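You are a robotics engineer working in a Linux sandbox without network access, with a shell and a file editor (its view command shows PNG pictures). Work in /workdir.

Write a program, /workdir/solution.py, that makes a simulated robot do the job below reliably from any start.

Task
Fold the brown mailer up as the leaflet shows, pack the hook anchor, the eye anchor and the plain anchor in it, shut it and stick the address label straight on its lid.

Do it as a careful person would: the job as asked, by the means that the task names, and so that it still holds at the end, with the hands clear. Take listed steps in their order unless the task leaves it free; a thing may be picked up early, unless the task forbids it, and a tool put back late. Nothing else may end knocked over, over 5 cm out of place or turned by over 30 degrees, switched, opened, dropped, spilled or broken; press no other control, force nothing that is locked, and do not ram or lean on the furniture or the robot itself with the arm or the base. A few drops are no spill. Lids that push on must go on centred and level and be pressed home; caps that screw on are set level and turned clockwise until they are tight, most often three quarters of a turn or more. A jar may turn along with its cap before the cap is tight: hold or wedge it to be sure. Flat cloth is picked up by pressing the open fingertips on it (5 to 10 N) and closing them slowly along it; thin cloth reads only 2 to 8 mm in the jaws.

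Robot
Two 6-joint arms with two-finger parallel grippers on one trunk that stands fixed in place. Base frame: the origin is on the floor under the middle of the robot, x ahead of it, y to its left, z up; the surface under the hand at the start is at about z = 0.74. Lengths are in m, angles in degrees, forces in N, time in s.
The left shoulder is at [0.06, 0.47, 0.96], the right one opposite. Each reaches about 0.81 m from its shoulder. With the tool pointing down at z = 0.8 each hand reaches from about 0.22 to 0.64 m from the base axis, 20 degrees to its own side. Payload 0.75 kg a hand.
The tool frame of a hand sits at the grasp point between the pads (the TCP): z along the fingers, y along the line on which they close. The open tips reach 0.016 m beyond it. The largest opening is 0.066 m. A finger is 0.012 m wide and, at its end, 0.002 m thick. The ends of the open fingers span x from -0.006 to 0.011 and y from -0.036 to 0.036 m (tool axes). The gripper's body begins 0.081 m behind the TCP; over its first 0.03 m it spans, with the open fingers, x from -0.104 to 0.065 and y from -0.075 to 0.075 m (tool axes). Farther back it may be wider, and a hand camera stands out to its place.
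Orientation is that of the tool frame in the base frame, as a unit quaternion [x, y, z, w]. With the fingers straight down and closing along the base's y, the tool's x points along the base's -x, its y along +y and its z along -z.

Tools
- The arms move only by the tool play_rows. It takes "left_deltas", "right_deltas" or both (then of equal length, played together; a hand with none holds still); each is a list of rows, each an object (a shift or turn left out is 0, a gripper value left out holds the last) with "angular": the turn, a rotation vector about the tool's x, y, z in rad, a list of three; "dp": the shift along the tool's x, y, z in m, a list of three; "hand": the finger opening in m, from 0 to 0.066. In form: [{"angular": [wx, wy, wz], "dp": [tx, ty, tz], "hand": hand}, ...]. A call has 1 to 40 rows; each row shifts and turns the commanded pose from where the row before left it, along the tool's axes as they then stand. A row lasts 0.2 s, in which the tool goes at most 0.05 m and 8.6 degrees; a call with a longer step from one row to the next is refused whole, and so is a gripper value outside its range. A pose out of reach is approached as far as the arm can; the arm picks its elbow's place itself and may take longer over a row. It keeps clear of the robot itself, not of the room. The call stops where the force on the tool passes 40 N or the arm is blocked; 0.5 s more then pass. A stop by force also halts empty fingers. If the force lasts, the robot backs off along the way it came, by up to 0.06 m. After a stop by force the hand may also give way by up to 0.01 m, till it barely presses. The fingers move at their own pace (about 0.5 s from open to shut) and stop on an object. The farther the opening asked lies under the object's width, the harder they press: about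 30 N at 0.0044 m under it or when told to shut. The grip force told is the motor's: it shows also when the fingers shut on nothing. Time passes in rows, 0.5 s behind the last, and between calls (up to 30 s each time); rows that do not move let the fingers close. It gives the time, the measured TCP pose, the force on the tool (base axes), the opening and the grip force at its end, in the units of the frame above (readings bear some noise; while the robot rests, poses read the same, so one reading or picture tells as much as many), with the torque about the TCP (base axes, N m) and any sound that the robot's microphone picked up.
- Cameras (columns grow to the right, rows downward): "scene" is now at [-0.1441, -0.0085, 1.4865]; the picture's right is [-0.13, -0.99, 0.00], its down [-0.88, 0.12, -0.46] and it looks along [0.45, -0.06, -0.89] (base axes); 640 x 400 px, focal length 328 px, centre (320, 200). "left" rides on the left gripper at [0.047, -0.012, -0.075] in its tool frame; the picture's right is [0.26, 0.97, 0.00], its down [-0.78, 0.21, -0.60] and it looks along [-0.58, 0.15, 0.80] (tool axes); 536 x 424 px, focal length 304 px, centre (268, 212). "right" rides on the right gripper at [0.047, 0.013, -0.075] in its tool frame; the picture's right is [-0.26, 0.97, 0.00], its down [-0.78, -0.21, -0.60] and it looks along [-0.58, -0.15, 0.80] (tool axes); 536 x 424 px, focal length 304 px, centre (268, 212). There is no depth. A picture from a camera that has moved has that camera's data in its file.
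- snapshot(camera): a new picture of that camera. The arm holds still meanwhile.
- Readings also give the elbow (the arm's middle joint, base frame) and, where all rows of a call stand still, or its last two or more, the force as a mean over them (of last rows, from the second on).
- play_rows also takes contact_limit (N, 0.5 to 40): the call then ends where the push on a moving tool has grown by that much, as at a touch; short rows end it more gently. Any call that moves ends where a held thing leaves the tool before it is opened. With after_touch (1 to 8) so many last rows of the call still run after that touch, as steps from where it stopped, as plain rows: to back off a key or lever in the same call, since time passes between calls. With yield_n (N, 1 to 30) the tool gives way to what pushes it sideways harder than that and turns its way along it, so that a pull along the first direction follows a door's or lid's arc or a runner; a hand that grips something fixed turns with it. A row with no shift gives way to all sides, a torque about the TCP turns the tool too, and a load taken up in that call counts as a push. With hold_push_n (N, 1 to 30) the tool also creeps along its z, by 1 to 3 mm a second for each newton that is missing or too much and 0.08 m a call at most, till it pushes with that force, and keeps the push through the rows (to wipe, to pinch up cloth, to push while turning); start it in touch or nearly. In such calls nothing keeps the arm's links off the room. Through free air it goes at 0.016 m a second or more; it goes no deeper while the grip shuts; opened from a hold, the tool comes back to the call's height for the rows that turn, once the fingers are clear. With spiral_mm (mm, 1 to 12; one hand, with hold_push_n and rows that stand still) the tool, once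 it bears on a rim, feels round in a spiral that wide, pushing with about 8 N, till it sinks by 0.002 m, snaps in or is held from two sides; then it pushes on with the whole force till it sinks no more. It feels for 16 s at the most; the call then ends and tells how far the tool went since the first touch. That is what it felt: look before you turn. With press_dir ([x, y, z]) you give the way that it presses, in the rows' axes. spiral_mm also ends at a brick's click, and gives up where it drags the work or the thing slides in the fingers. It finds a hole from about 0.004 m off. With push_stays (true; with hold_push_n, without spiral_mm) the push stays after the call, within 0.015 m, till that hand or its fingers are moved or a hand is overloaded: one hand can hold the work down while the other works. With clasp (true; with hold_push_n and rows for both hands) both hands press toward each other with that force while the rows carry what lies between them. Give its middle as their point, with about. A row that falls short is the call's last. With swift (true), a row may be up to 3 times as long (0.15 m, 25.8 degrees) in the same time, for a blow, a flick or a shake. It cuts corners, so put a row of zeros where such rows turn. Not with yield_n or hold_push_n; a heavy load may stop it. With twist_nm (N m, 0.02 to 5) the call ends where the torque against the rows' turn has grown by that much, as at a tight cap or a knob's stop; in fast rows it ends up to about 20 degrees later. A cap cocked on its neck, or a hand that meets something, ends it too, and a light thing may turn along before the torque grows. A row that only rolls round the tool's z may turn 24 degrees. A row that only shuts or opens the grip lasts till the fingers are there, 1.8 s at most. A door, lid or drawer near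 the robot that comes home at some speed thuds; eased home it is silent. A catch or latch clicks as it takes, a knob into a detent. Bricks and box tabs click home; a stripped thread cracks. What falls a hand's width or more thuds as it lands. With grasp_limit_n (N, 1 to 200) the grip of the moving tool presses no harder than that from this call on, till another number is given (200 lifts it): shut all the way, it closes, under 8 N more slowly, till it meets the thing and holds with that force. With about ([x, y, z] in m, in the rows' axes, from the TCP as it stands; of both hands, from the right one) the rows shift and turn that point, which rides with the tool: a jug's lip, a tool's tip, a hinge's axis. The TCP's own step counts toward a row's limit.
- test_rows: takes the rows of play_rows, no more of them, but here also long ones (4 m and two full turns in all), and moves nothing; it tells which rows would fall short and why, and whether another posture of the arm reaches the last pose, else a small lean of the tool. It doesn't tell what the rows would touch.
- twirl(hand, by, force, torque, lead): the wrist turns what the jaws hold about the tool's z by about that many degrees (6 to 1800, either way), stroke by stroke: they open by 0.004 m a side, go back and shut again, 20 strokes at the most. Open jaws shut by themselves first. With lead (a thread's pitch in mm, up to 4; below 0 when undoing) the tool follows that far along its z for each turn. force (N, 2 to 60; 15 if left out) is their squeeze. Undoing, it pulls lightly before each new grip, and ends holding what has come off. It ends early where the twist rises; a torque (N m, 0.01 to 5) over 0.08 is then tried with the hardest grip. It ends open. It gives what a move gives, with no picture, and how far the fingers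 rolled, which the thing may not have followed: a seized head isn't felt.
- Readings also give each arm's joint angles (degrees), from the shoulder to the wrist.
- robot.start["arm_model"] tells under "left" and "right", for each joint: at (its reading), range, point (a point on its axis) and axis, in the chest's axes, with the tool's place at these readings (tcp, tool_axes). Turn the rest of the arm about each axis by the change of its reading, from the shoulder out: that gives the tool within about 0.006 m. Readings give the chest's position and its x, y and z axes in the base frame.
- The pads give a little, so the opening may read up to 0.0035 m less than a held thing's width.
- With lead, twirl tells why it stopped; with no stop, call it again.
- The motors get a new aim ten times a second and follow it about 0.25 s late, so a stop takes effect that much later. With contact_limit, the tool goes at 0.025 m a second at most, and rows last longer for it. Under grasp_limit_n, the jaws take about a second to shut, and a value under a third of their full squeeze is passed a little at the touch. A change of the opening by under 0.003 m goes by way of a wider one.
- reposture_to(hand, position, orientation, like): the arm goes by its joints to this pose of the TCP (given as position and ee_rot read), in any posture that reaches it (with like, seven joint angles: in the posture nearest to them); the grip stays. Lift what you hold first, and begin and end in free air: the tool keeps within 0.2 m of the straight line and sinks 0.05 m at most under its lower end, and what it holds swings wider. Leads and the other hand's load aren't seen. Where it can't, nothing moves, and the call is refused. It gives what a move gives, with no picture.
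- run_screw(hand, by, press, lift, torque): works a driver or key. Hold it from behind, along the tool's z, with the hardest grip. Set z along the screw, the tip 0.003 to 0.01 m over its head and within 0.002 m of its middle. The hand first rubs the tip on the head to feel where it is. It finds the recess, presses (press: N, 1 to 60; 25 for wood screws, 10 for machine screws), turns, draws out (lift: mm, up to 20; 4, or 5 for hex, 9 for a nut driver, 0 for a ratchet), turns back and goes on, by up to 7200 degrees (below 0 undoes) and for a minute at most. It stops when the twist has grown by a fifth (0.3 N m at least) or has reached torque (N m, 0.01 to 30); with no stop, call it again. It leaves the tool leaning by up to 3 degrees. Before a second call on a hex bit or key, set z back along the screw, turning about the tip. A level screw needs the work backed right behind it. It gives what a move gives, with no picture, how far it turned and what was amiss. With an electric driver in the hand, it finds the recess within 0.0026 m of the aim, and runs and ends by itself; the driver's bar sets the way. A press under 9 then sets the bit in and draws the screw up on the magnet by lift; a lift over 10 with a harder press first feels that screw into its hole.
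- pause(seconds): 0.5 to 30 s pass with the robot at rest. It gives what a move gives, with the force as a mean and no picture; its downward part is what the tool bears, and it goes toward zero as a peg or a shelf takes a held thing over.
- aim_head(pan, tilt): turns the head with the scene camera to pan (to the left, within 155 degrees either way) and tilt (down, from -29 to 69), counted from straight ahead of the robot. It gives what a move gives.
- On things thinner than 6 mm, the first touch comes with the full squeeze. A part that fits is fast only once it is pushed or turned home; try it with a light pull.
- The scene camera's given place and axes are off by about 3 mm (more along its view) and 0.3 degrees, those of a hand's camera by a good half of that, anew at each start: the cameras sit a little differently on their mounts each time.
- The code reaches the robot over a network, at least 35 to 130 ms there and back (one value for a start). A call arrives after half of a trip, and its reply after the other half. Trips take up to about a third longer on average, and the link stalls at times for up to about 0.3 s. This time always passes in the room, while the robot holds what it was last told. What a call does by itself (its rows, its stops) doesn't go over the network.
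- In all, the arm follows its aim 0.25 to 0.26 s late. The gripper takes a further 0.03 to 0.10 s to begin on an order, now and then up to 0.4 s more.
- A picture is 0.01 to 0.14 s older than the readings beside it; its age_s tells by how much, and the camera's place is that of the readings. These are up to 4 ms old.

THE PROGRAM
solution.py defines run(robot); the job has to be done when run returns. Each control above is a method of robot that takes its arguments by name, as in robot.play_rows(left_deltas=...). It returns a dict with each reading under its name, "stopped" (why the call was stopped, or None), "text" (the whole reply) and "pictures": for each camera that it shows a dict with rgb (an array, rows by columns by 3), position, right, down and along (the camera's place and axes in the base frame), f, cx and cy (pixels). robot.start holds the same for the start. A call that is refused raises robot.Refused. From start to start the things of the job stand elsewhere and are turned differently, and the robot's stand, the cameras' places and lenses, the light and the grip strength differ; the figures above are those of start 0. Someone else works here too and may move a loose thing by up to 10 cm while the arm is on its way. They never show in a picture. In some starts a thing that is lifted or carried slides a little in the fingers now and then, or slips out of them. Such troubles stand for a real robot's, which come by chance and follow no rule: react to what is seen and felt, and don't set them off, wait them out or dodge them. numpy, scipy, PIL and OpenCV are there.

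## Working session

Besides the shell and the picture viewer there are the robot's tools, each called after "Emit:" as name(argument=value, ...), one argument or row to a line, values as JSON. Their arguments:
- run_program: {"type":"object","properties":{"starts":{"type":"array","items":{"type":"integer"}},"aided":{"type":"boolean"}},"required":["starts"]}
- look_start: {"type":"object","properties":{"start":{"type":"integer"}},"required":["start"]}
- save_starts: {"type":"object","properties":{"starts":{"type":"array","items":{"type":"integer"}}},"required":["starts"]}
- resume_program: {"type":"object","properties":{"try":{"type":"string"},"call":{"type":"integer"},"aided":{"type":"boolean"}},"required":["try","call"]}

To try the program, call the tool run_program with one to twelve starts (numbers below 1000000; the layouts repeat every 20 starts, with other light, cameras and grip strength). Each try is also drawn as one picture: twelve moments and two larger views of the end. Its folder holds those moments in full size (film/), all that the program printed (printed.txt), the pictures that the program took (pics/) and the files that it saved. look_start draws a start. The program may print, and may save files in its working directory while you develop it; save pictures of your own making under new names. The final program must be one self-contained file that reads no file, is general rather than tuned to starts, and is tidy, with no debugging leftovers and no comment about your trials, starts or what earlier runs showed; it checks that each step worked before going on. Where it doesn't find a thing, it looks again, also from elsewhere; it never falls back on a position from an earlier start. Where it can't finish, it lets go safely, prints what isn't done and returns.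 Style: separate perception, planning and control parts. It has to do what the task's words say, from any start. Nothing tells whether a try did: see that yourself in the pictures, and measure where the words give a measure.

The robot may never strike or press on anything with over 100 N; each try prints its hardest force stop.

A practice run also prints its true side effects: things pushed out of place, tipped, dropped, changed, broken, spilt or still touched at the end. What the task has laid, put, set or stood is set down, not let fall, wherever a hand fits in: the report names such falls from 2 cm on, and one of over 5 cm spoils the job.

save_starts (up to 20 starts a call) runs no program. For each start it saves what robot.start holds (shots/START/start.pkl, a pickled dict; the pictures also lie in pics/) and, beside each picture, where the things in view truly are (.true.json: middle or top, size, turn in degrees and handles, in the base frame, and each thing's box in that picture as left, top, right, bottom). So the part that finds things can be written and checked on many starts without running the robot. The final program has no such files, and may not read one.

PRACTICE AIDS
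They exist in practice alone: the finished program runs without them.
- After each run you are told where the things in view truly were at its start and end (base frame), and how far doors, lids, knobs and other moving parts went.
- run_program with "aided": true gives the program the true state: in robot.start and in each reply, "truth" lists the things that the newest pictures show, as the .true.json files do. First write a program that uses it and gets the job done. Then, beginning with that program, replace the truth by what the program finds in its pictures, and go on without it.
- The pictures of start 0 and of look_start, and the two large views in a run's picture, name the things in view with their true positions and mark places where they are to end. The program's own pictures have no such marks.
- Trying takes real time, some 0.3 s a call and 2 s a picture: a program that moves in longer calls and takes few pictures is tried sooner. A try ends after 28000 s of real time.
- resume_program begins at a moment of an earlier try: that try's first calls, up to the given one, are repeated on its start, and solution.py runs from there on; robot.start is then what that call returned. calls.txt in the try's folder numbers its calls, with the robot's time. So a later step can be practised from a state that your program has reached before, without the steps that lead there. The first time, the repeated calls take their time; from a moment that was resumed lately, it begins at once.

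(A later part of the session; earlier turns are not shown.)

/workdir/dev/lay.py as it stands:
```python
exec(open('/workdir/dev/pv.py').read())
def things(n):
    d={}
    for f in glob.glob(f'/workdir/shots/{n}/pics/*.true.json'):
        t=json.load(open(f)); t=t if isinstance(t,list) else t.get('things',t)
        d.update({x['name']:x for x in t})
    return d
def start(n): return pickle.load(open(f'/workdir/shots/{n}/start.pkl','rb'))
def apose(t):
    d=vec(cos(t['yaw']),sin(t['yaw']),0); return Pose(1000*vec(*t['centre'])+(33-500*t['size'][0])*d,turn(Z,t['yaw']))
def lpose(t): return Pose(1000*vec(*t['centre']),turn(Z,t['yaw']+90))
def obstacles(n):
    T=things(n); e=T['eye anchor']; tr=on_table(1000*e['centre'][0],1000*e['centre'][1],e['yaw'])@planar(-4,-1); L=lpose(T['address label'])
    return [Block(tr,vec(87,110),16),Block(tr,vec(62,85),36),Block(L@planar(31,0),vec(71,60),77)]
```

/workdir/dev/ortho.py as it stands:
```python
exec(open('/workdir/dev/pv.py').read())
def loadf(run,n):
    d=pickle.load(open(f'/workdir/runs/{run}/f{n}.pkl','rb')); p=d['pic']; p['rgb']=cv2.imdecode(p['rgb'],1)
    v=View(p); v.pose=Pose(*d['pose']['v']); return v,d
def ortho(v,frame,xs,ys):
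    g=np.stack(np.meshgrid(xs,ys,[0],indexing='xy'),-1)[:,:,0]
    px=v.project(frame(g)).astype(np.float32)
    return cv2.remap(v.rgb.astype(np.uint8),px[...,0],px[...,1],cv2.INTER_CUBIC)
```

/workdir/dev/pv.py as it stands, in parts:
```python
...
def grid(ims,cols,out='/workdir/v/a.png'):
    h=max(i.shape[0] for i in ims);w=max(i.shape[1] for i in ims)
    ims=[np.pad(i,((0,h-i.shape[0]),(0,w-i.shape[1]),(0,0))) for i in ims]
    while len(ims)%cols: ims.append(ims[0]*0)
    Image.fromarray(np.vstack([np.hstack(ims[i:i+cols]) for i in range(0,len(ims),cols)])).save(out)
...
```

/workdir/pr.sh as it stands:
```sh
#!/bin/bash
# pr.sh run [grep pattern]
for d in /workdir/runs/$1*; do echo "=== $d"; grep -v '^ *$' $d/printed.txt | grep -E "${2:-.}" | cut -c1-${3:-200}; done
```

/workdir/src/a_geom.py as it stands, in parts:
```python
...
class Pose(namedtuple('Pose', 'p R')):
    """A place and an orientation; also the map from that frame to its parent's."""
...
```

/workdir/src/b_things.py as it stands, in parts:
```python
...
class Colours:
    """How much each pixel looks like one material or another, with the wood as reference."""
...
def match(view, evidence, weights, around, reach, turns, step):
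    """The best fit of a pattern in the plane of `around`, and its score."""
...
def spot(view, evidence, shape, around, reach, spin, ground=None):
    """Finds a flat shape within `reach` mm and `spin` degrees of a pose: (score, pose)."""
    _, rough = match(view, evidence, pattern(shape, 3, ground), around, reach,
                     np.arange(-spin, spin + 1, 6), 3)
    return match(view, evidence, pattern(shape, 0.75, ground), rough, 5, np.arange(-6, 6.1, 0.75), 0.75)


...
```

```bash
cd /workdir; grep -A3 -E '^27[3-9] ' runs/063_start16/trace.txt | grep -v '^   l' | sed 's/F=.*| hook/| hook/' | cut -c1-230; grep -A3 -E '^41[0-6] ' runs/063_start2/trace.txt | grep -v '^   r' | sed 's/F=.*| addre/| addre/' | cut -c1-230; cat dev/rv.py; cat > /tmp/o.py <<'E'
exec(open('/workdir/dev/ortho.py').read())
ims=[]
for run,n in (('063_start7',354),('063_start7',363),('063_start2',412)):
    v,d=loadf(run,n); a=d['args']; around=Pose(*a[0]['v']); c=Colours(v)
    print(spot(v,c.white-c.dark,label,around,30,18,feeder_top), around.p, d['T']['address label'])
    ims+= [v.rgb.astype(np.uint8),(255*np.dstack([c.white,c.dark,c.silver])).astype(np.uint8)]
grid(ims,2)
E
python3 /tmp/o.py
```

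```text
273 play_rows t=836
   r [-4.8  2.5 95.1] e[ 0.2  2.5 -4.9] F[-0.3 19.   0.3] w65.9 q[ 17.  50.  53.  -2.  67. -89.] c-q[-0.2 -0.6 -1.2  0.3 -0.1 -0.3] b[ 0.  -0.8 -0.5  0.   0.   0. ]
    | hook  [ 628. -264.  755.] 100.0 9 | eye a [ 564. -275.  755.] 100.0 8 | plain [ 502. -305.  756.] 100.0 5 | addre [395. 322. 815.] -98.0  | label [438. 316. 777.] -98.0  | orang [ 565. -278.  748.] 100.0 
275 play_rows t=838
   r [-4.4  1.5 97.6] e[ 0.6  1.5 -2.4] F[-2.2 18.1  0.2] w65.9 q[ 19.  50.  53.  -4.  67. -82.] c-q[ 0.1 -0.4 -1.7  0.2  0.3  0.3] b[-0.  -1.1 -0.6  0.  -0.2  0.1]
    | hook  [ 628. -264.  755.] 100.0 9 | eye a [ 564. -275.  755.] 100.0 8 | plain [ 502. -305.  756.] 100.0 5 | addre [395. 322. 815.] -98.0  | label [438. 316. 777.] -98.0  | orang [ 565. -278.  748.] 100.0 
276 play_rows t=839
   r [-0.2  1.  25.1] e[-0.2 -2.   1.4] F[-1.8 17.4  2.7] w36.1 q[ 19.  55.  56.  -4.  58. -81.] c-q[-0.1 -0.7 -0.6  0.1 -0.7  0.1] b[-0.2 -1.  -1.   0.3  0.  -0.1]
    | hook  [ 628. -264.  755.] 100.0 9 | eye a [ 564. -275.  755.] 100.0 8 | plain [ 502. -305.  756.] 100.0 5 | addre [395. 322. 815.] -98.0  | label [438. 316. 777.] -98.0  | orang [ 565. -278.  748.] 100.0 
277 play_rows t=841
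   r [-0.  -2.  11.9] e[-0.  -2.   1.9] F[-2.5 20.1  4.7] w22.8 q[ 19.  57.  55.  -4.  57. -82.] c-q[-0.3 -0.8 -0.3  0.3 -0.9 -0.5] b[-0.2 -1.2 -0.3  0.4 -0.4 -0.2]
    | hook  [ 630. -263.  755.] 101.0 11 | eye a [ 567. -274.  755.] 100.0 7 | plain [ 505. -305.  756.] 100.0 1 | addre [395. 322. 815.] -98.0  | label [438. 316. 777.] -98.0  | orang [ 566. -278.  748.] 100.0 
278 play_rows t=843
   r [ 637.2 -279.   755.3] e[3.8 0.7 5.3] F[-6.8 -2.3  1.2] w65.6 q[ 19.  57.  55.  -4.  57. -82.] c-q[-0.3 -0.6  0.1  0.4 -1.1 -0.5] b[-0.2 -1.2 -0.3  0.4 -0.4 -0.2]
    | hook  [ 619. -265.  755.] 99.0 11 | eye a [ 554. -276.  755.] 98.0 8 | plain [ 492. -306.  756.] 100.0 11 | addre [395. 322. 815.] -98.0  | label [438. 316. 777.] -98.0  | orang [ 555. -280.  748.] 100.0 
279 play_rows t=844
   r [ 625.9 -281.8  788.5] e[-1.2 -0.8 -7.5] F[16.5  5.6 -6.1] w65.7 q[ 19.  52.  57.  -4.  60. -82.] c-q[ 0.3 -2.7  0.6  0.2 -0.3 -0.3] b[-0.2 -1.2 -0.3  0.4 -0.4 -0.2]
    | hook  [ 618. -265.  755.] 99.0 11 | eye a [ 554. -276.  755.] 98.0 8 | plain [ 492. -306.  756.] 100.0 11 | addre [395. 322. 815.] -98.0  | label [438. 316. 777.] -98.0  | orang [ 555. -280.  748.] 100.0 
410 reposture_to t=1342
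   l [-74.6 -53.6 102.2] e[  66.4 -199.5  -82.8] F[1.1 1.1 2.8] w66.2 q[ 58.   3. 134.  94. -43.  34.] c-q[-48.4 -19.3 -20.5 -92.  124.4 -24.8] b[ 0.1 -1.  -0.1  0.5  0.2 -0.4]
    | addre [463. 268. 815.] -92.0  | orang [ 402. -356.  748.] -83.0  | label [506. 267. 777.] -92.0 
411 play_rows t=1344
   l [-49.6   1.2  28.9] e[-1.6  1.2 -1.1] F[1.3 0.4 4.8] w66.2 q[ 46.  14. 141.  62. -41.  64.] c-q[ 0.6 -0.  -0.3  0.2 -0.5 -0. ] b[ 0.  -0.8 -0.5  0.   0.   0. ]
    | addre [463. 268. 815.] -92.0  | orang [ 402. -356.  748.] -83.0  | label [506. 267. 777.] -92.0 
413 play_rows t=1346
   l [-39.   -1.1   1.7] e[ 3.  -1.1  1.7] F[-3.2  2.1  4.5] w30.3 q[ 45.  22. 140.  56. -45.  72.] c-q[-0.2 -0.2 -0.8 -0.2 -0.2  0.1] b[ 0.1 -0.7 -0.7  0.3 -0.2 -0.3]
    | addre [463. 268. 815.] -92.0  | orang [ 402. -356.  748.] -83.0  | label [506. 267. 777.] -92.0 
414 play_rows t=1348
   l [-24.5  -2.5   6.6] e[ 3.5 -2.5  6.6] F[-7.1  3.4 12.2] w0.5 q[ 43.  22. 138.  54. -44.  70.] c-q[-0.3  0.4 -0.5 -0.3  0.5 -0.1] b[ 0.2 -0.8 -0.4  0.1 -0.  -0.3]
    | addre [465. 268. 822.] -92.0  | orang [ 402. -356.  748.] -83.0  | label [506. 267. 777.] -92.0 
415 play_rows t=1352
   l [-62.4  -0.   68.6] e[-2.4 -0.  -1.4] F[ 4.3 -4.3 -5.7] w0.4 q[ 48.   5. 143.  73. -39.  51.] c-q[ 0.4 -1.2 -0.1  0.3 -0.1 -0.7] b[ 0.2 -0.8 -0.4  0.1 -0.  -0.3]
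    | addre [422. 271. 868.] -92.0 38 | orang [ 402. -356.  748.] -83.0  | label [506. 267. 777.] -92.0 
416 play_rows t=1356
   l [-11.7 295.4 142.1] e[-3.3 -0.2 -1.7] F[ 4.4 -2.9 -5.3] w0.4 q[ 49.   4. 143.  74. -39.  51.] c-q[ 0.2 -1.2 -0.2  0.  -0.1 -0.5] b[ 0.2 -0.8 -0.4  0.1 -0.  -0.3]
    | addre [421. 272. 868.] -92.0 38 | label [506. 267. 777.] -92.0 
# tools for looking at a run of the Job
exec(open('/workdir/dev/lay.py').read()); exec(open('/workdir/src/e_job.py').read())
_z=open('/workdir/src/z_dev.py').read(); exec(_z[_z.index('SH='):_z.index('def plain')])
def rdir(run): return glob.glob(f'/workdir/runs/{run}*')[0]
def ld(run,name): return unpack(pickle.load(open(f'{rdir(run)}/{name}.pkl','rb')))
def toview(d): return View({**d['pic'],'rgb':cv2.imdecode(d['pic']['rgb'],-1)})
def getlook(run,n):
    d=ld(run,f'v{n}'); B=Belief(); B.__dict__.update(d['belief']); return toview(d),B,d
(1.0833693742752075, Pose(p=array([483.6, 299.3, 815. ]), R=array([[ 0.9,  0.5,  0. ],
       [-0.5,  0.9,  0. ],
       [ 0. ,  0. ,  1. ]]))) [482.6 299.  815. ] {'name': 'address label', 'centre': [0.49, 0.299, 0.815], 'size': [0.055, 0.08, 0.0], 'yaw': -118.0, 'tilt': 0, 'foot_top_z': [0.815, 0.816]}
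(1.0916069746017456, Pose(p=array([483.6, 299.3, 815. ]), R=array([[ 0.9,  0.5,  0. ],
       [-0.5,  0.9,  0. ],
       [ 0. ,  0. ,  1. ]]))) [482.6 299.  815. ] {'name': 'address label', 'centre': [0.49, 0.299, 0.815], 'size': [0.055, 0.08, 0.0], 'yaw': -118.0, 'tilt': 0, 'foot_top_z': [0.815, 0.816]}
(1.5268003940582275, Pose(p=array([462.5, 270. , 815. ]), R=array([[ 1.,  0.,  0.],
       [-0.,  1.,  0.],
       [ 0.,  0.,  1.]]))) [463.1 267.  815. ] {'name': 'address label', 'centre': [0.463, 0.268, 0.815], 'size': [0.055, 0.08, 0.0], 'yaw': -92.0, 'tilt': 0, 'foot_top_z': [0.815, 0.816]}
```

View /workdir/v/a.png

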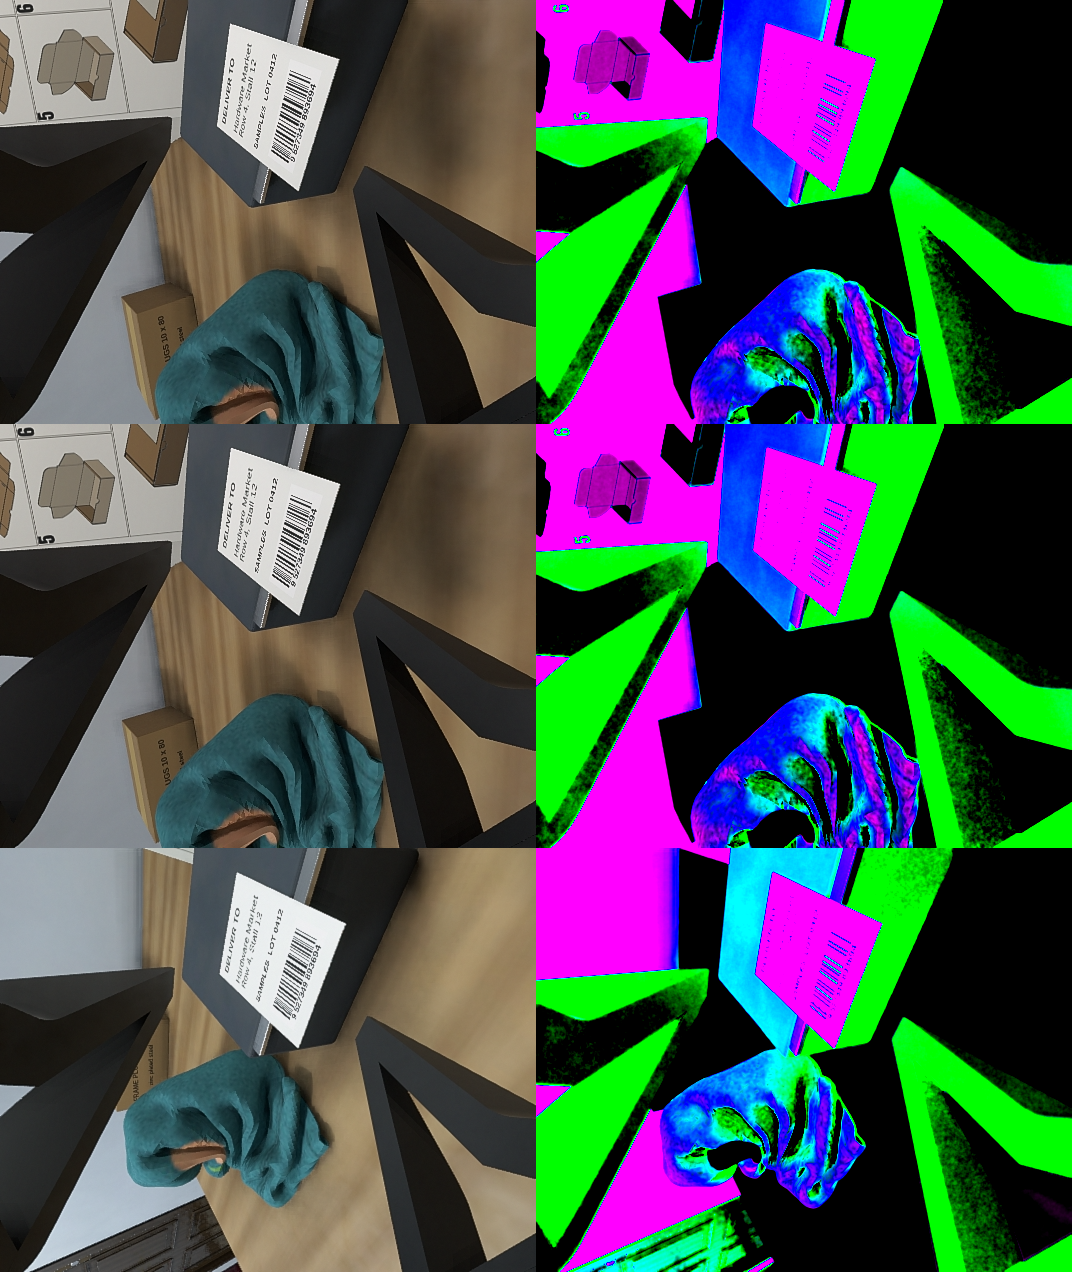

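```bash
cd /workdir; cat > dev/moves.py <<'E'
import sys,re,glob,numpy as np
for d in sorted(glob.glob(f'/workdir/runs/{sys.argv[1]}*')):
    last={}; out=[]; n=None
    P=open(d+'/printed.txt').read()
    work={int(m[1]):m[2] for m in re.finditer(r'^(\d+) +work (\w+)',P,re.M)}
    for l in open(d+'/trace.txt'):
        m=re.match(r'(\d+) (\w+) t=(\d+)',l)
        if m: n=int(m[1]); t=m[3]
        for k,p,yaw in re.findall(r'\| ([a-z ]{5}) \[([^\]]*)\] (-?[\d.]+)',l):
            p=np.array(p.split(),float); yaw=float(yaw)
            if k in('brown','orang','label'):
                if k in last and (np.linalg.norm(p-last[k][0])>(12 if k=='brown' else 4) or abs((yaw-last[k][1]+180)%360-180)>5): out.append(f"{n}:{k[0]}({p[0]-last[k][0][0]:.0f},{p[1]-last[k][0][1]:.0f},{(yaw-last[k][1]+180)%360-180:.0f})")
                last[k]=p,yaw
    print(d[-10:],' '.join(out))
    print('     ',' '.join(f'{m[2][:1]}{m[2].split()[-1][:2]}@{m[1]}/{m[3]}' for m in re.finditer(r'^## (\d+) (.*) t=(\d+)',P,re.M)))
E
python3 dev/moves.py 063; ./pr.sh 063 '!!|~~|NO' 120 | grep -v -E 'click|limit at' | head -70
```

```text
063_start0 19:b(-2,-9,29) 53:b(-9,-9,4) 97:b(40,32,4) 141:b(-26,0,-2) 178:b(23,-151,-14) 218:b(-23,-2,3) 249:b(40,79,4) 286:o(-4,1,1) 287:b(54,49,29) 287:o(-89,296,-3) 289:o(-19,-288,-1) 290:o(109,-15,2) 291:o(-2,7,0) 292:o(3,-8,0) 305:b(-50,-51,-29) 321:o(-4,0,-1) 322:o(-144,290,3) 324:o(-112,-58,0)
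      gar@0/0 rwa@12/36 rwa@45/131 fri@87/265 rri@131/409 fle@171/530 rle@210/658 ssi@243/750 pan@261/799 pan@277/836
63_start13 19:b(-2,35,17) 93:b(13,22,10) 163:b(-4,-143,-16) 227:b(22,69,11) 272:o(0,0,0) 273:b(57,33,29) 273:o(-86,294,-2) 275:o(-11,-288,0) 276:o(99,-11,1) 277:o(-5,6,0) 278:o(0,-4,-1) 291:b(-57,-32,-28)
      gar@0/0 rwa@12/35 rwa@45/136 fri@83/255 rri@127/409 fle@156/500 rle@195/633 ssi@221/707 pan@239/757 pan@255/794
63_start16 19:b(-10,4,6) 53:b(-11,-8,-1) 111:b(54,-13,-7) 188:b(-8,-118,-8) 255:b(24,62,9) 278:o(-11,-2,0) 289:o(-8,-1,-1)
      gar@0/0 rwa@12/38 rwa@45/140 fri@101/320 rri@146/466 fle@179/557 rle@220/689 ssi@247/764 pan@267/815
63_start18 19:b(20,26,4) 93:b(6,24,7) 163:b(24,-139,-18) 203:b(-24,-4,5) 234:b(45,71,4) 269:o(-2,0,0) 270:b(46,59,27) 270:o(-82,297,-2) 271:o(4,2,-2) 272:o(-18,-9,0)
      gar@0/0 rwa@12/36 rwa@45/132 fri@83/250 rri@127/398 fle@156/487 rle@195/614 ssi@228/712 pan@244/762 pan@260/801
63_start19 19:b(80,104,8) 21:o(9,3,-4) 97:b(6,37,6) 141:b(-3,-13,3) 178:b(40,-152,-24) 185:b(-15,1,5) 232:b(-8,15,7) 266:b(35,71,-1) 301:o(0,1,1) 302:b(50,47,28) 302:o(-43,289,2) 304:o(-15,-285,0) 305:o(53,-8,-3) 306:o(2,4,1) 307:o(2,-2,-1) 320:b(-49,-47,-27) 346:o(-2,-1,0) 347:b(48,44,25) 347:o(-35,290,5) 349:o(-8,-287,-1) 350:o(41,-5,-7) 351:o(1,0,1) 352:o(0,-1,-1)
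      gar@0/0 rwa@12/35 rwa@45/153 fri@87/297 rri@131/445 fle@171/564 rle@224/740 ssi@259/833 pan@276/881 pan@292/921
063_start2 19:b(31,49,24) 63:b(-15,-3,-4) 96:b(72,-44,-10) 225:b(-28,-85,1) 272:b(-18,20,15) 309:b(40,56,-6)
      gar@0/0 rwa@12/35 rwa@53/157 fri@88/263 rri@185/702 fle@217/795 rle@264/946 ssi@300/1040 pan@321/1093 pan@337/1133 pan@351/1166 bwi@365/1198 bfl@376/1227 swi@385/1258 sli@397/1289 son@407/1332
063_start3 19:b(45,109,-10) 86:b(33,12,-5) 143:b(2,-18,-4) 193:b(0,-87,-3) 233:b(-31,-16,3) 264:b(57,86,4)
      gar@0/0 rwa@12/36 rwa@45/135 fri@76/232 rri@131/440 fle@185/605 rle@225/728 ssi@258/821 pan@276/872 pan@292/909
063_start4 19:b(62,47,3) 98:b(55,-21,-10) 144:b(-18,-9,-1) 184:b(1,-85,-4) 224:b(-18,10,15) 261:b(38,59,-6) 298:o(0,0,0) 299:b(45,54,27) 299:o(-37,345,-3) 301:o(-14,-285,-1) 302:o(50,-65,2) 303:o(-3,3,0) 304:o(2,-3,0) 317:b(-41,-56,-27) 333:o(-2,-1,0) 334:b(47,52,25) 334:o(-28,348,1) 336:o(-18,-287,-1) 337:o(43,-65,-2) 338:o(1,3,1) 339:o(1,-2,-1)
      gar@0/0 rwa@12/37 rwa@45/137 fri@88/272 rri@132/449 fle@176/583 rle@216/708 ssi@252/801 pan@273/855 pan@289/895
063_start5 19:b(41,77,-4) 53:b(-5,-3,7) 97:b(31,-6,-5) 154:b(1,-16,-3) 193:b(-1,-81,-4) 257:b(20,66,7) 319:o(0,-1,0) 320:b(58,138,-36) 320:o(6,449,84) 321:o(4,2,1) 322:o(-7,-10,4)
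      gar@0/0 rwa@12/37 rwa@45/137 fri@87/274 rri@142/497 fle@185/634 rle@225/762 ssi@251/836 pan@269/889 pan@285/930 pan@299/962
063_start7 19:b(13,23,18) 55:b(-24,-10,-7) 86:b(58,38,12) 156:b(4,-156,-16) 220:b(19,70,7) 255:o(-5,-2,0) 256:b(49,45,26) 256:o(-74,291,-5) 258:o(-20,-286,0) 259:o(93,-9,2) 260:o(0,2,0) 261:o(0,-1,0) 274:b(-51,-47,-25)
      gar@0/0 rwa@12/35 rwa@45/139 fri@76/246 rri@120/394 fle@149/481 rle@188/605 ssi@214/678 pan@230/726 pan@246/762 pan@295/867 bwi@309/902 bfl@320/930 swi@329/960 sli@339/988 son@349/1028
063_start8 45:b(-20,14,10) 91:b(2,27,8) 172:b(28,-148,-19) 212:b(-26,-4,6) 243:b(49,77,3) 288:o(-2,-1,0) 289:b(47,53,27) 289:o(-80,346,-3) 291:o(-16,-288,0) 292:o(100,-62,2) 293:o(-1,2,0) 294:o(-1,-2,-1) 295:o(0,0,0) 307:b(-52,-52,-26)
      gar@0/0 rwa@12/38 rwa@37/110 fri@83/254 rri@125/399 fle@165/525 rle@204/650 ssi@237/746 pan@253/795 pan@269/833
063_start9 19:b(-8,-37,-6) 86:b(3,25,0) 167:b(38,-142,-19) 207:b(-31,-13,6) 241:b(51,81,-1) 278:o(-1,0,0) 279:b(51,51,29) 279:o(-78,293,-2) 281:o(-16,-286,0) 282:o(92,-9,1) 283:o(3,1,0) 284:o(-1,2,0) 297:b(-52,-51,-29) 313:o(-2,2,0) 314:b(49,43,25) 314:o(-77,285,0)
      gar@0/0 rwa@12/37 rwa@45/139 fri@76/240 rri@120/395 fle@160/519 rle@199/646 ssi@234/742 pan@253/790 pan@269/829
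=== /workdir/runs/063_start0
  ~~ 287 right off [  8.9   5.2 -31.9] [-1.8  2.2  0.1]
323 right NO 0.44/48 err(5.3,0.5,-0.7,-0.9) at(383,-27,1) Lt86/91 Li94/88
323 right NO 0.49/55 err(5.3,0.5,-0.7,-0.9) at(383,-27,1) Lt86/91 Li94/88
=== /workdir/runs/063_start13
  ~~ 273 right off [  6.9   3.4 -29.5] [-1.3  1.9  0.4]
=== /workdir/runs/063_start16
  !! 174 stopped in row 40 (right hand): the held thing left the tool; the commanded pose is now the measured one []
  !! 242 stopped in row 40 (left hand): the held thing left the tool; the commanded pose is now the measured one []
=== /workdir/runs/063_start18
  ~~ 270 right off [  9.5   2.1 -32.1] [-1.7  2.1  0.1]
286 right NO 0.55/58 err(2.0,-2.4,0.2,-0.3) at(437,37,26) F85/91
286 right NO 0.54/60 err(2.0,-2.4,0.2,-0.3) at(437,37,26) F85/91
=== /workdir/runs/063_start19
  ~~ 302 right off [  7.    1.8 -30.4] [-1.2  1.5 -0.1]
  ~~ 347 right off [  8.5   3.1 -31.7] [-1.8  2.1 -0.2]
=== /workdir/runs/063_start2
  !! 61  ["right hand out of reach, approached as far as the arm can: row 1 (row 1: the arm can't take that pose from th
67 left NO 0.14/129 err(12.3,5.9,0.3,4.2) at(331,20,-4)
  !! 79  ["right hand out of reach, approached as far as the arm can: row 21 (row 21: the arm would meet the robot's bod
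417 right NO 0.22/48 err(-4.1,-1.2,1.1,-2.1) at(399,-23,-1) F90/85 Lid90/53 T90/49
417 right NO 0.22/48 err(-4.1,-1.2,1.1,-2.1) at(399,-23,-1) F90/85 Lid90/53 T90/49
424 right NO 0.22/48 err(-4.1,-0.9,1.1,-1.6) at(399,-23,-1) F90/85 Lid90/53 T90/49
424 right NO 0.23/48 err(-4.1,-0.9,1.1,-1.6) at(399,-23,-1) F90/85 Lid90/53 T90/49
=== /workdir/runs/063_start3
  !! 302 stopped in row 1 (right hand): the held thing left the tool; the commanded pose is now the measured one []
=== /workdir/runs/063_start4
  !! refused reposture_to it found no way there; nothing moved
  ~~ 299 right off [  6.8   2.  -33.6] [-1.6  1.3  0.1]
  ~~ 334 right off [  7.7   3.1 -32.8] [-1.5  2.2 -0.3]
=== /workdir/runs/063_start5
  ~~ 320 right off [  4.8   0.7 -24.5] [-0.1  0.2  0.3]
=== /workdir/runs/063_start7
  !! 53  ['right hand out of reach, approached as far as the arm can: row 1 (row 1: the arm is stretched; short by 0.0 m
59 left NO 0.09/131 err(15.5,14.8,-0.3,6.7) at(323,19,-5)
  !! 71  ["right hand out of reach, approached as far as the arm can: row 22 (row 22: the arm would meet the robot's bod
  ~~ 256 right off [  5.3   0.6 -31.4] [-1.3  1.3  0.1]
=== /workdir/runs/063_start8
  ~~ 289 right off [  7.7   2.  -28.8] [-1.6  2.   0.4]
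=== /workdir/runs/063_start9
  !! 177  ["left hand out of reach, approached as far as the arm can: row 1 (row 1: the arm can't take that pose from th
  ~~ 279 right off [  7.2   4.6 -32.6] [-1.8  2.  -0.2]
  ~~ 314 right off [  8.    1.  -28.8] [-1.4  1.3 -0. ]
```

```bash
cd /workdir; grep -v '^ *$' runs/063_start2/printed.txt | sed -n '1,/seat the sides/p' | cut -c1-150 | grep -v -E 'ok 0\.[789].*\) at\([-0-9,]*\)( [0-9]s)?$' | head -120
```

```text
variant B
## 0 gauge the arms t=0
3 search ok 0.81/106 err(-0.0,-1.3,-0.3,0.5) at(304,-33,-24) 13s
8 left ok 0.69/144 err(-0.0,0.5,-0.2,0.5) at(304,-33,-24)
9 right ok 0.65/135 err(-0.5,-0.9,0.6,0.4) at(304,-33,-24)
11 left ok 0.69/151 err(-0.6,-0.7,0.5,0.4) at(304,-33,-24)
## 12 raise the front wall t=35
16 left ok 0.67/94 err(-0.6,-0.7,0.3,0.3) at(304,-33,-24)
19   work raise_wall:2037 l(-50,183,4) e(0.7,5.2,0.6) F(-1,2,9) w0.0 r(148,-6,1) e(3.8,0.8,-2.1) F(-2,-6,6) w0.0
25 right ok 0.65/112 err(-1.8,0.7,0.3,0.0) at(335,15,0)
27   work raise_wall:2037 l(-10,130,4) e(-4.7,-3.9,0.5) F(-6,4,6) w0.1 r(24,-140,1) e(5.4,-5.0,-2.4) F(-1,-3,2) w0.0
35   work raise_wall:2039 r(-80,-113,14) e(0.4,0.4,-3.3) F(-2,-10,17) w55.7 rfe=32
37 right ok 0.75/144 err(-1.7,2.4,0.3,-0.1) at(342,13,2) rfe10/13
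42   work raise_wall:2045 l(25,31,4) e(0.1,0.6,-1.1) F(2,-5,14) w0.0
46   work raise_wall:2048 r(-77,-113,22) e(-2.3,-1.5,-0.9) F(-1,0,-7) w3.0 F=6 rfe=46
47   near raise_wall:2050 r(-73,-113,26) e(-10.6,1.2,-1.7) F(1,6,-1) w7.8
48   work raise_wall:2054 r(-49,-123,20) e(-9.5,-7.2,-0.6) F(-15,-13,11) w4.2 F=145 rfe=-22
49   peek swing F=145 B=0 Lid=-0~ rfe=-22 rbe=0~
53 right ok 0.71/62 err(-2.8,0.9,0.1,0.5) at(343,18,1) F86/86 rfe1/3
## 53 raise the back wall t=157
58   near raise_wall:2039 r(78,-123,7) e(-1.7,-2.8,-2.7) F(-1,-1,3) w66.1
60   work raise_wall:2039 r(81,-115,13) e(0.5,-1.4,-4.2) F(4,-3,17) w55.5 rbe=30
  !! 61  ["right hand out of reach, approached as far as the arm can: row 1 (row 1: the arm can't take that pose from this posture; short by 0.0 m and
61   leave raise_wall:2039 r(81,-116,15) e(1.1,1.3,-70.3) F(5,7,2) w65.3
62 right ok 0.71/119 err(-2.4,2.0,0.3,0.2) at(346,23,0) rbe11/12
67 left NO 0.14/129 err(12.3,5.9,0.3,4.2) at(331,20,-4)
69   work raise_wall:2045 l(4,22,4) e(-1.2,1.9,-1.1) F(-0,-3,14) w0.1
71 right ok 0.68/121 err(-1.7,-0.2,0.2,-0.5) at(332,21,-4)
73   work raise_wall:2048 r(84,-114,27) e(11.0,-2.3,2.9) F(-6,-2,3) w3.9 B=3 rbe=43
74   near raise_wall:2050 r(74,-120,27) e(7.4,-3.3,2.8) F(6,6,-6) w6.4
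78   work raise_wall:2053 l(-21,206,4) e(-1.1,1.7,-0.9) F(-2,1,9) w0.2 B=40~ rbe=21 box(-1,4,6) tilt1
  !! 79  ["right hand out of reach, approached as far as the arm can: row 21 (row 21: the arm would meet the robot's body; short by 0.001 m and 3.0 de
79   work raise_wall:2054 r(42,-125,18) e(3.6,-10.2,-2.6) F(11,-7,8) w6.9 B=40~ rbe=-12
80   peek swing F=85~ B=40~ Lid=-0~ rfe=3 rbe=-12
82   leave raise_wall:2056 r(65,-168,45) e(8.2,-9.0,-9.0) F(5,3,-8) w29.8
84 right ok 0.57/47 err(1.9,-3.3,0.2,-0.8) at(321,27,-2) B85? rbe0/-3?
88 right ok 0.64/189 err(-1.5,-2.4,0.5,-0.1) at(321,27,-2) B79 rbe-3/-3
## 88 fold the ears in on the right t=263
93 left ok 0.69/81 err(-2.3,-0.6,0.5,-0.1) at(321,27,-2)
96   work fold_ears:2069 l(87,93,4) e(4.1,2.1,1.2) F(1,1,7) w0.3 r(53,-187,0) e(8.0,-11.2,-2.9) F(2,-6,6) w0.0
107   work fold_ears:2069 l(-14,127,4) e(-1.3,-5.4,0.7) F(7,-6,7) w0.2 r(9,-146,0) e(11.5,-8.7,-3.0) F(2,-5,5) w0.2
115 left ok 0.69/80 err(-2.5,-0.5,0.8,-0.4) at(392,-23,-9)
118   work fold_ears:2069 l(-0,146,3) e(7.4,7.1,0.4) F(1,3,7) w0.0 r(-13,-129,0) e(-2.7,2.8,-2.9) F(1,2,3) w0.0
129   work fold_ears:2069 l(-18,126,3) e(-3.5,-5.7,0.2) F(2,-4,6) w0.0 r(-5,-145,0) e(5.0,-6.7,-2.9) F(4,2,0) w0.0
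137 left ok 0.69/80 err(-2.6,-0.5,0.9,-0.5) at(393,-23,-9)
139   near fold_ears:2069 l(-13,139,13) e(-1.1,3.7,-2.3) F(1,-1,3) w0.1 r(-14,-138,15) e(-2.0,-2.6,-0.2) F(-1,2,4) w0.0
140   work fold_ears:2069 l(-1,145,3) e(7.5,6.6,0.1) F(1,4,8) w0.1 r(-16,-130,-0) e(-4.3,2.0,-3.0) F(-5,-5,3) w0.0
151   work fold_ears:2069 l(-20,125,3) e(-3.0,-4.5,0.3) F(-1,-2,2) w0.0 r(-4,-149,0) e(6.3,-9.1,-2.9) F(3,2,4) w0.0
158 right ok 0.72/73 err(-2.1,-1.2,1.1,0.2) at(396,-22,-9) B74/74
161   work fold_ears:2070 r(-10,-181,17) e(-3.9,-0.1,-4.9) F(0,-10,22) w57.8 Ri=33
163 right ok 0.68/79 err(-4.2,0.6,1.1,0.6) at(400,-19,-10) Ri12/14
166 left ok 0.69/96 err(-3.0,0.1,1.2,0.4) at(400,-19,-10)
168   work fold_ears:2071 l(-13,42,4) e(0.4,0.5,-0.7) F(-1,-3,15) w0.0
175   work fold_ears:2079 r(32,-57,16) e(0.9,1.9,0.1) F(-4,-7,5) w0.0 rbe=148
178 right ok 0.71/153 err(-1.7,-1.1,1.3,0.3) at(400,-17,-10) B77/78 rbe89
180   near fold_ears:2077 r(-89,-126,16) e(4.2,3.2,-0.1) F(-0,-4,4) w0.0
181   work fold_ears:2079 r(-30,-59,15) e(-0.3,0.8,-1.3) F(-4,-7,4) w0.0 rfe=149
184 right ok 0.70/150 err(-1.8,-1.7,1.3,0.5) at(400,-16,-10) rfe91
## 185 roll the side on the right t=702
196   work roll_side:2103 l(-15,42,3) e(-1.9,-0.2,-1.8) F(-1,-3,17) w0.1
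200   work roll_side:2106 r(94,-193,118) e(4.3,-3.2,-1.8) F(8,4,-5) w0.0
202 right ok 0.71/111 err(-2.7,-1.3,1.4,0.5) at(401,-16,-10) B82/83
203   near roll_side:2109 r(-5,-198,24) e(3.1,2.6,1.6) F(-4,-4,5) w65.6
205   work roll_side:2111 r(-8,-74,123) e(0.5,-2.0,-2.1) F(-4,-7,0) w65.5 Ro=74
210 right ok 0.80/73 err(-1.3,1.1,1.4,0.5) at(401,-16,-10) Ro40 Ri17/16
212   peek before roll F=86 B=83 Lid=1 rfe=90 rbe=89
213   work roll_side:2120 r(-12,-95,25) e(-3.5,0.4,-5.3) F(-1,-1,-10) w9.0 box(0,-0,-0) tilt1
  !! 214  ['heard: click, click']
214   work roll_side:2120 r(-14,-96,20) e(-6.1,-1.2,-9.7) F(-4,-9,2) w9.3
   clicks 2
217 right ok 0.67/149 err(-2.7,-1.4,1.3,0.6) at(400,-17,-11) B84/84 Ro89/90 Rt83/78
## 217 fold the ears in on the left t=795
221 search ok 0.83/99 err(-2.3,-0.5,1.3,0.1) at(400,-17,-11) Rt82/78 3s
223 right ok 0.85/59 err(-2.3,-0.5,1.4,0.2) at(400,-17,-11) Rt82/78
225   work fold_ears:2069 r(-21,-185,34) e(-0.0,-0.6,-0.1) F(4,8,-5) w8.4
228 search ok 0.82/106 err(-2.6,-0.8,1.4,-0.1) at(373,-102,-10) Rt82/77 Ri98/102 2s
230 right ok 0.81/64 err(-2.8,-0.8,1.4,-0.1) at(373,-102,-10) Rt82/77 Ri98/102
232   work fold_ears:2069 r(-11,-95,33) e(0.1,0.7,-0.7) F(6,7,-4) w8.7
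235 search ok 0.83/106 err(-2.0,-0.5,1.4,-0.4) at(371,-100,-10) Rt82/76 Ri98/103 2s
238 left ok 0.69/89 err(-2.0,-0.3,1.4,-0.3) at(371,-100,-10)
241   work fold_ears:2070 l(-7,181,18) e(-1.2,-0.8,-3.2) F(7,0,23) w58.4 Li=32
243 left ok 0.69/95 err(-3.2,-0.8,1.4,0.1) at(371,-99,-10) Li9/13
245 right ok 0.68/105 err(-2.7,-1.1,1.5,0.1) at(371,-99,-10) Rt82/76 Ri98/103
247   work fold_ears:2071 r(-15,-38,2) e(-2.3,-2.8,-2.6) F(-1,1,10) w0.0
251 left ok 0.69/164 err(-4.4,-1.6,1.6,-0.3) at(371,-99,-10) Rt82/76 Ri98/103
253   near fold_ears:2077 l(89,127,14) e(-1.9,-3.2,-1.8) F(-12,5,4) w0.0
254   work fold_ears:2079 l(30,61,16) e(-0.7,2.4,-0.3) F(-6,6,6) w0.0 lbe=146
257 left ok 0.71/172 err(-3.8,-2.2,1.6,-0.2) at(371,-99,-10) lbe91 Rt82/76 Ri98/103
259   near fold_ears:2077 l(-90,128,18) e(3.2,-1.8,1.9) F(-4,4,5) w0.1
260   work fold_ears:2079 l(-30,65,10) e(-0.7,5.5,-5.9) F(5,-3,-4) w0.1 lfe=149
263 left ok 0.69/167 err(-3.8,-1.4,1.6,-0.2) at(371,-100,-10) lfe92 Rt82/76 Ri98/103
## 264 roll the side on the left t=946
268 search ok 0.82/105 err(-2.6,0.8,1.6,-0.2) at(371,-100,-10) Rt82/76 Ri98/103 2s
270 right ok 0.83/62 err(-2.8,0.4,1.6,-0.1) at(371,-100,-10) Rt82/76 Ri98/103
272   work roll_side:2100 r(-4,-79,35) e(-0.6,2.2,0.6) F(-4,-7,1) w8.2
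277 search ok 0.83/107 err(-2.3,-0.4,1.6,0.2) at(353,-80,5) Rt82/76 Ri98/103 3s
280 right ok 0.70/101 err(-2.1,-0.5,1.6,0.1) at(353,-80,5) Rt82/76 Ri98/103
282   work roll_side:2103 r(-14,-36,2) e(-1.1,-0.9,-3.1) F(3,4,12) w0.0
285 left ok 0.72/92 err(-2.4,-0.6,1.6,0.2) at(353,-81,5) Rt82/76 Ri98/103
286   near roll_side:2109 l(-4,198,22) e(3.9,-2.0,0.2) F(-3,5,5) w65.8
288   work roll_side:2111 l(-10,72,124) e(-2.0,-0.2,-1.3) F(-4,6,1) w65.8 Lo=0~
293 left ok 0.82/66 err(-1.8,-1.1,1.6,0.3) at(353,-82,5) Lo41 Rt82/76 Li16/15 Ri98/103
295   peek before roll F=85 B=84 Lid=0~ rfe=90~ rbe=90
296   work roll_side:2120 l(-12,95,29) e(-3.8,0.3,-1.3) F(1,-2,-7) w9.0 box(-0,2,1) tilt1
  !! 297  ['heard: click, click']
297   work roll_side:2120 l(-13,97,23) e(-5.0,1.8,-6.5) F(-6,14,6) w9.5
   clicks 2
300 left ok 0.74/142 err(-2.7,-1.2,1.5,0.0) at(351,-81,6) Lo88 Rt82/76 Ri98/103
## 300 seat the sides t=1040
```

```bash
cd /workdir; grep -A2 -E '^(58|59|60|61|63|64|65) ' runs/063_start2/trace.txt | grep -v '^   l' | cut -c1-200; grep -A2 -E '^(51|52|53|55) ' runs/063_start7/trace.txt | grep -v '^   l' | cut -c1-200;  grep -A1 -E '^(175|176|177|179|180) ' runs/063_start9/trace.txt | cut -c1-200; grep -h -E 'out of reach' runs/063*/printed.txt | cut -c1-400; grep -E '^ *(60|61|62|63)\b' runs/063_start2/calls.txt | cut -c1-600
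```

```text
58 play_rows t=176
   r [  78.3 -122.7    6.8] e[-1.7 -2.8 -2.7] F[-1.1 -1.4  3.3] w66.1 q[48. 42. 84. -9. 45. 53.] c-q[-0.2 -0.3 -1.  -0.2  0.3  0.2] b[-0.1 -1.  -0.8 -0.2 -0.   0.2]
--
59 play_rows t=185
   r [  80.5 -115.1   13. ] e[ 0.5 -1.4 -4.2] F[ 3.4 -3.8 17.2] w55.5 q[ 54.  62.  46. -20.  88.  57.] c-q[ 2.3  1.1 -0.4  1.5 -0.5 -0.2] b[-0.  -0.9 -1.3  0.   0.3 -0.1]
--
60 play_rows t=185
   r [  80.5 -115.1   13. ] e[ 0.5 -1.4 -4.2] F[ 3.6 -3.4 17.2] w55.5 q[ 54.  62.  46. -20.  88.  57.] c-q[ 2.3  1.2 -0.5  1.5 -0.4 -0.2] b[-0.  -0.9 -1.3  0.   0.3 -0.1]
--
61 play_rows t=187
   r [  81.1 -115.8   15.2] e[  1.1   1.3 -70.3] F[5.1 7.  2. ] w65.3 q[ 54.  62.  46. -20.  88.  57.] c-q[ -1.3 -19.2  17.8   1.9 -12.   -2.2] b[-0.  -0.9 -1.3  0.   0.3 -0.1]
--
63 play_rows t=190
   r [ -32.9 -204.5  104.3] e[-21.9  35.5 -75.4] F[ 5.4  7.5 -3.2] w65.8 q[ 59.  27.  94. -19.  78.  66.] c-q[ -6.7 -18.7   7.7   0.5  -4.4  -9.9] b[-0.  -0.9 -1.3  0.   0.3 -0.1]
--
64 reposture_to t=193
   r [ -13.  -239.1  170.7] e[-2.   0.9 -9. ] F[ 7.7  4.3 -2.2] w65.8 q[  22.   11.  112. -138.  -68.  158.] c-q[ 29.9  -2.  -10.9 -60.7  -5.6  78.5] b[-0.  -0.9 -1.3  0.   0.3 -0.1]
--
65 play_rows t=195
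   r [  72.6 -146.7  102.3] e[-2.1  0.6 -0.8] F[-8.6 -5.5  2.1] w35.9 q[  29.   36.   86. -136.  -64.  163.] c-q[ 0.1 -0.1 -1.2  0.4 -0.2 -0. ] b[ 0.  -0.8 -0.5  0.   0.   0. ]
51 play_rows t=165
   r [  80.6 -114.4   16.1] e[ 0.6 -0.7 -1.1] F[ 1.9 -3.8 21.6] w56.8 q[ 54.  65.  40. -19.  90.  55.] c-q[ 2.3  1.2  0.3  1.3 -1.   0.1] b[-0.  -1.2 -0.6  0.1 -0.1 -0.3]
--
52 play_rows t=166
   r [  80.6 -114.4   16.1] e[ 0.6 -0.7 -1.1] F[ 2.  -4.  23.1] w56.8 q[ 54.  65.  40. -19.  90.  55.] c-q[ 2.3  1.2  0.3  1.3 -1.   0.1] b[-0.  -1.2 -0.6  0.1 -0.1 -0.3]
--
53 play_rows t=168
   r [  81.8 -111.9   19.5] e[  1.8   5.2 -66. ] F[-5.5 -8.2  1.8] w66.1 q[ 54.  65.  39. -19.  90.  56.] c-q[ -1.3 -20.2  21.4   1.8 -13.6  -1.4] b[-0.  -1.2 -0.6  0.1 -0.1 -0.3]
--
55 play_rows t=171
   r [ -40.3 -204.5  103.3] e[-23.3  35.1 -76.9] F[ 6.6  8.8 -2. ] w66.1 q[ 59.  28.  94. -18.  76.  66.] c-q[ -6.9 -18.7   7.6   0.8  -4.  -10.1] b[-0.  -1.2 -0.6  0.1 -0.1 -0.3]
175 play_rows t=574
   l [ -7.2 183.   18.1] e[-1.2  1.7 -3.5] F[ 0.3  9.1 23.3] w58.0 q[  59.   62.   49.  -23.   91. -123.] c-q[ 2.5  1.5  0.5  2.  -1.3 -0.7] b[-0.2 -1.  -0.6  0.3  0.  -0.2]
--
176 play_rows t=575
   l [ -7.2 182.9  18.1] e[-1.2  1.6 -3.5] F[-0.9  9.2 23.1] w58.0 q[  59.   62.   49.  -23.   91. -123.] c-q[ 2.5  1.5  0.5  2.  -1.3 -0.7] b[-0.2 -1.  -0.6  0.3  0.  -0.2]
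--
177 play_rows t=578
   l [ -7.4 185.1  21. ] e[ -1.4  -1.7 -67.1] F[ 5.4 -7.   1.5] w65.1 q[  59.   62.   49.  -24.   92. -123.] c-q[ -2.5 -21.9  22.    4.  -17.4  -2.6] b[-0.2 -1.  -0.6  0.3  0.  -0.2]
--
179 play_rows t=584
   l [ -6.8 186.3  20.7] e[ -0.9  -2.1 -67. ] F[ 3.8 -3.7  1.8] w65.4 q[  59.   62.   49.  -24.   92. -123.] c-q[ -2.5 -21.8  22.    4.  -17.2  -2.6] b[-0.2 -1.  -0.6  0.3  0.  -0.2]
  !! 61  ["right hand out of reach, approached as far as the arm can: row 1 (row 1: the arm can't take that pose from this posture; short by 0.0 m and 3.0 degree"]
  !! 79  ["right hand out of reach, approached as far as the arm can: row 21 (row 21: the arm would meet the robot's body; short by 0.001 m and 3.0 degrees)"]
  !! 53  ['right hand out of reach, approached as far as the arm can: row 1 (row 1: the arm is stretched; short by 0.0 m and 4.0 degrees)']
  !! 71  ["right hand out of reach, approached as far as the arm can: row 22 (row 22: the arm would meet the robot's body; short by 0.003 m and 4.0 degrees)"]
  !! 177  ["left hand out of reach, approached as far as the arm can: row 1 (row 1: the arm can't take that pose from this posture; short by 0.0 m and 5.0 degrees"]
60 185.4 s play_rows
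61 186.9 s play_rows
62 187.0 s snapshot
63 189.6 s play_rows
```

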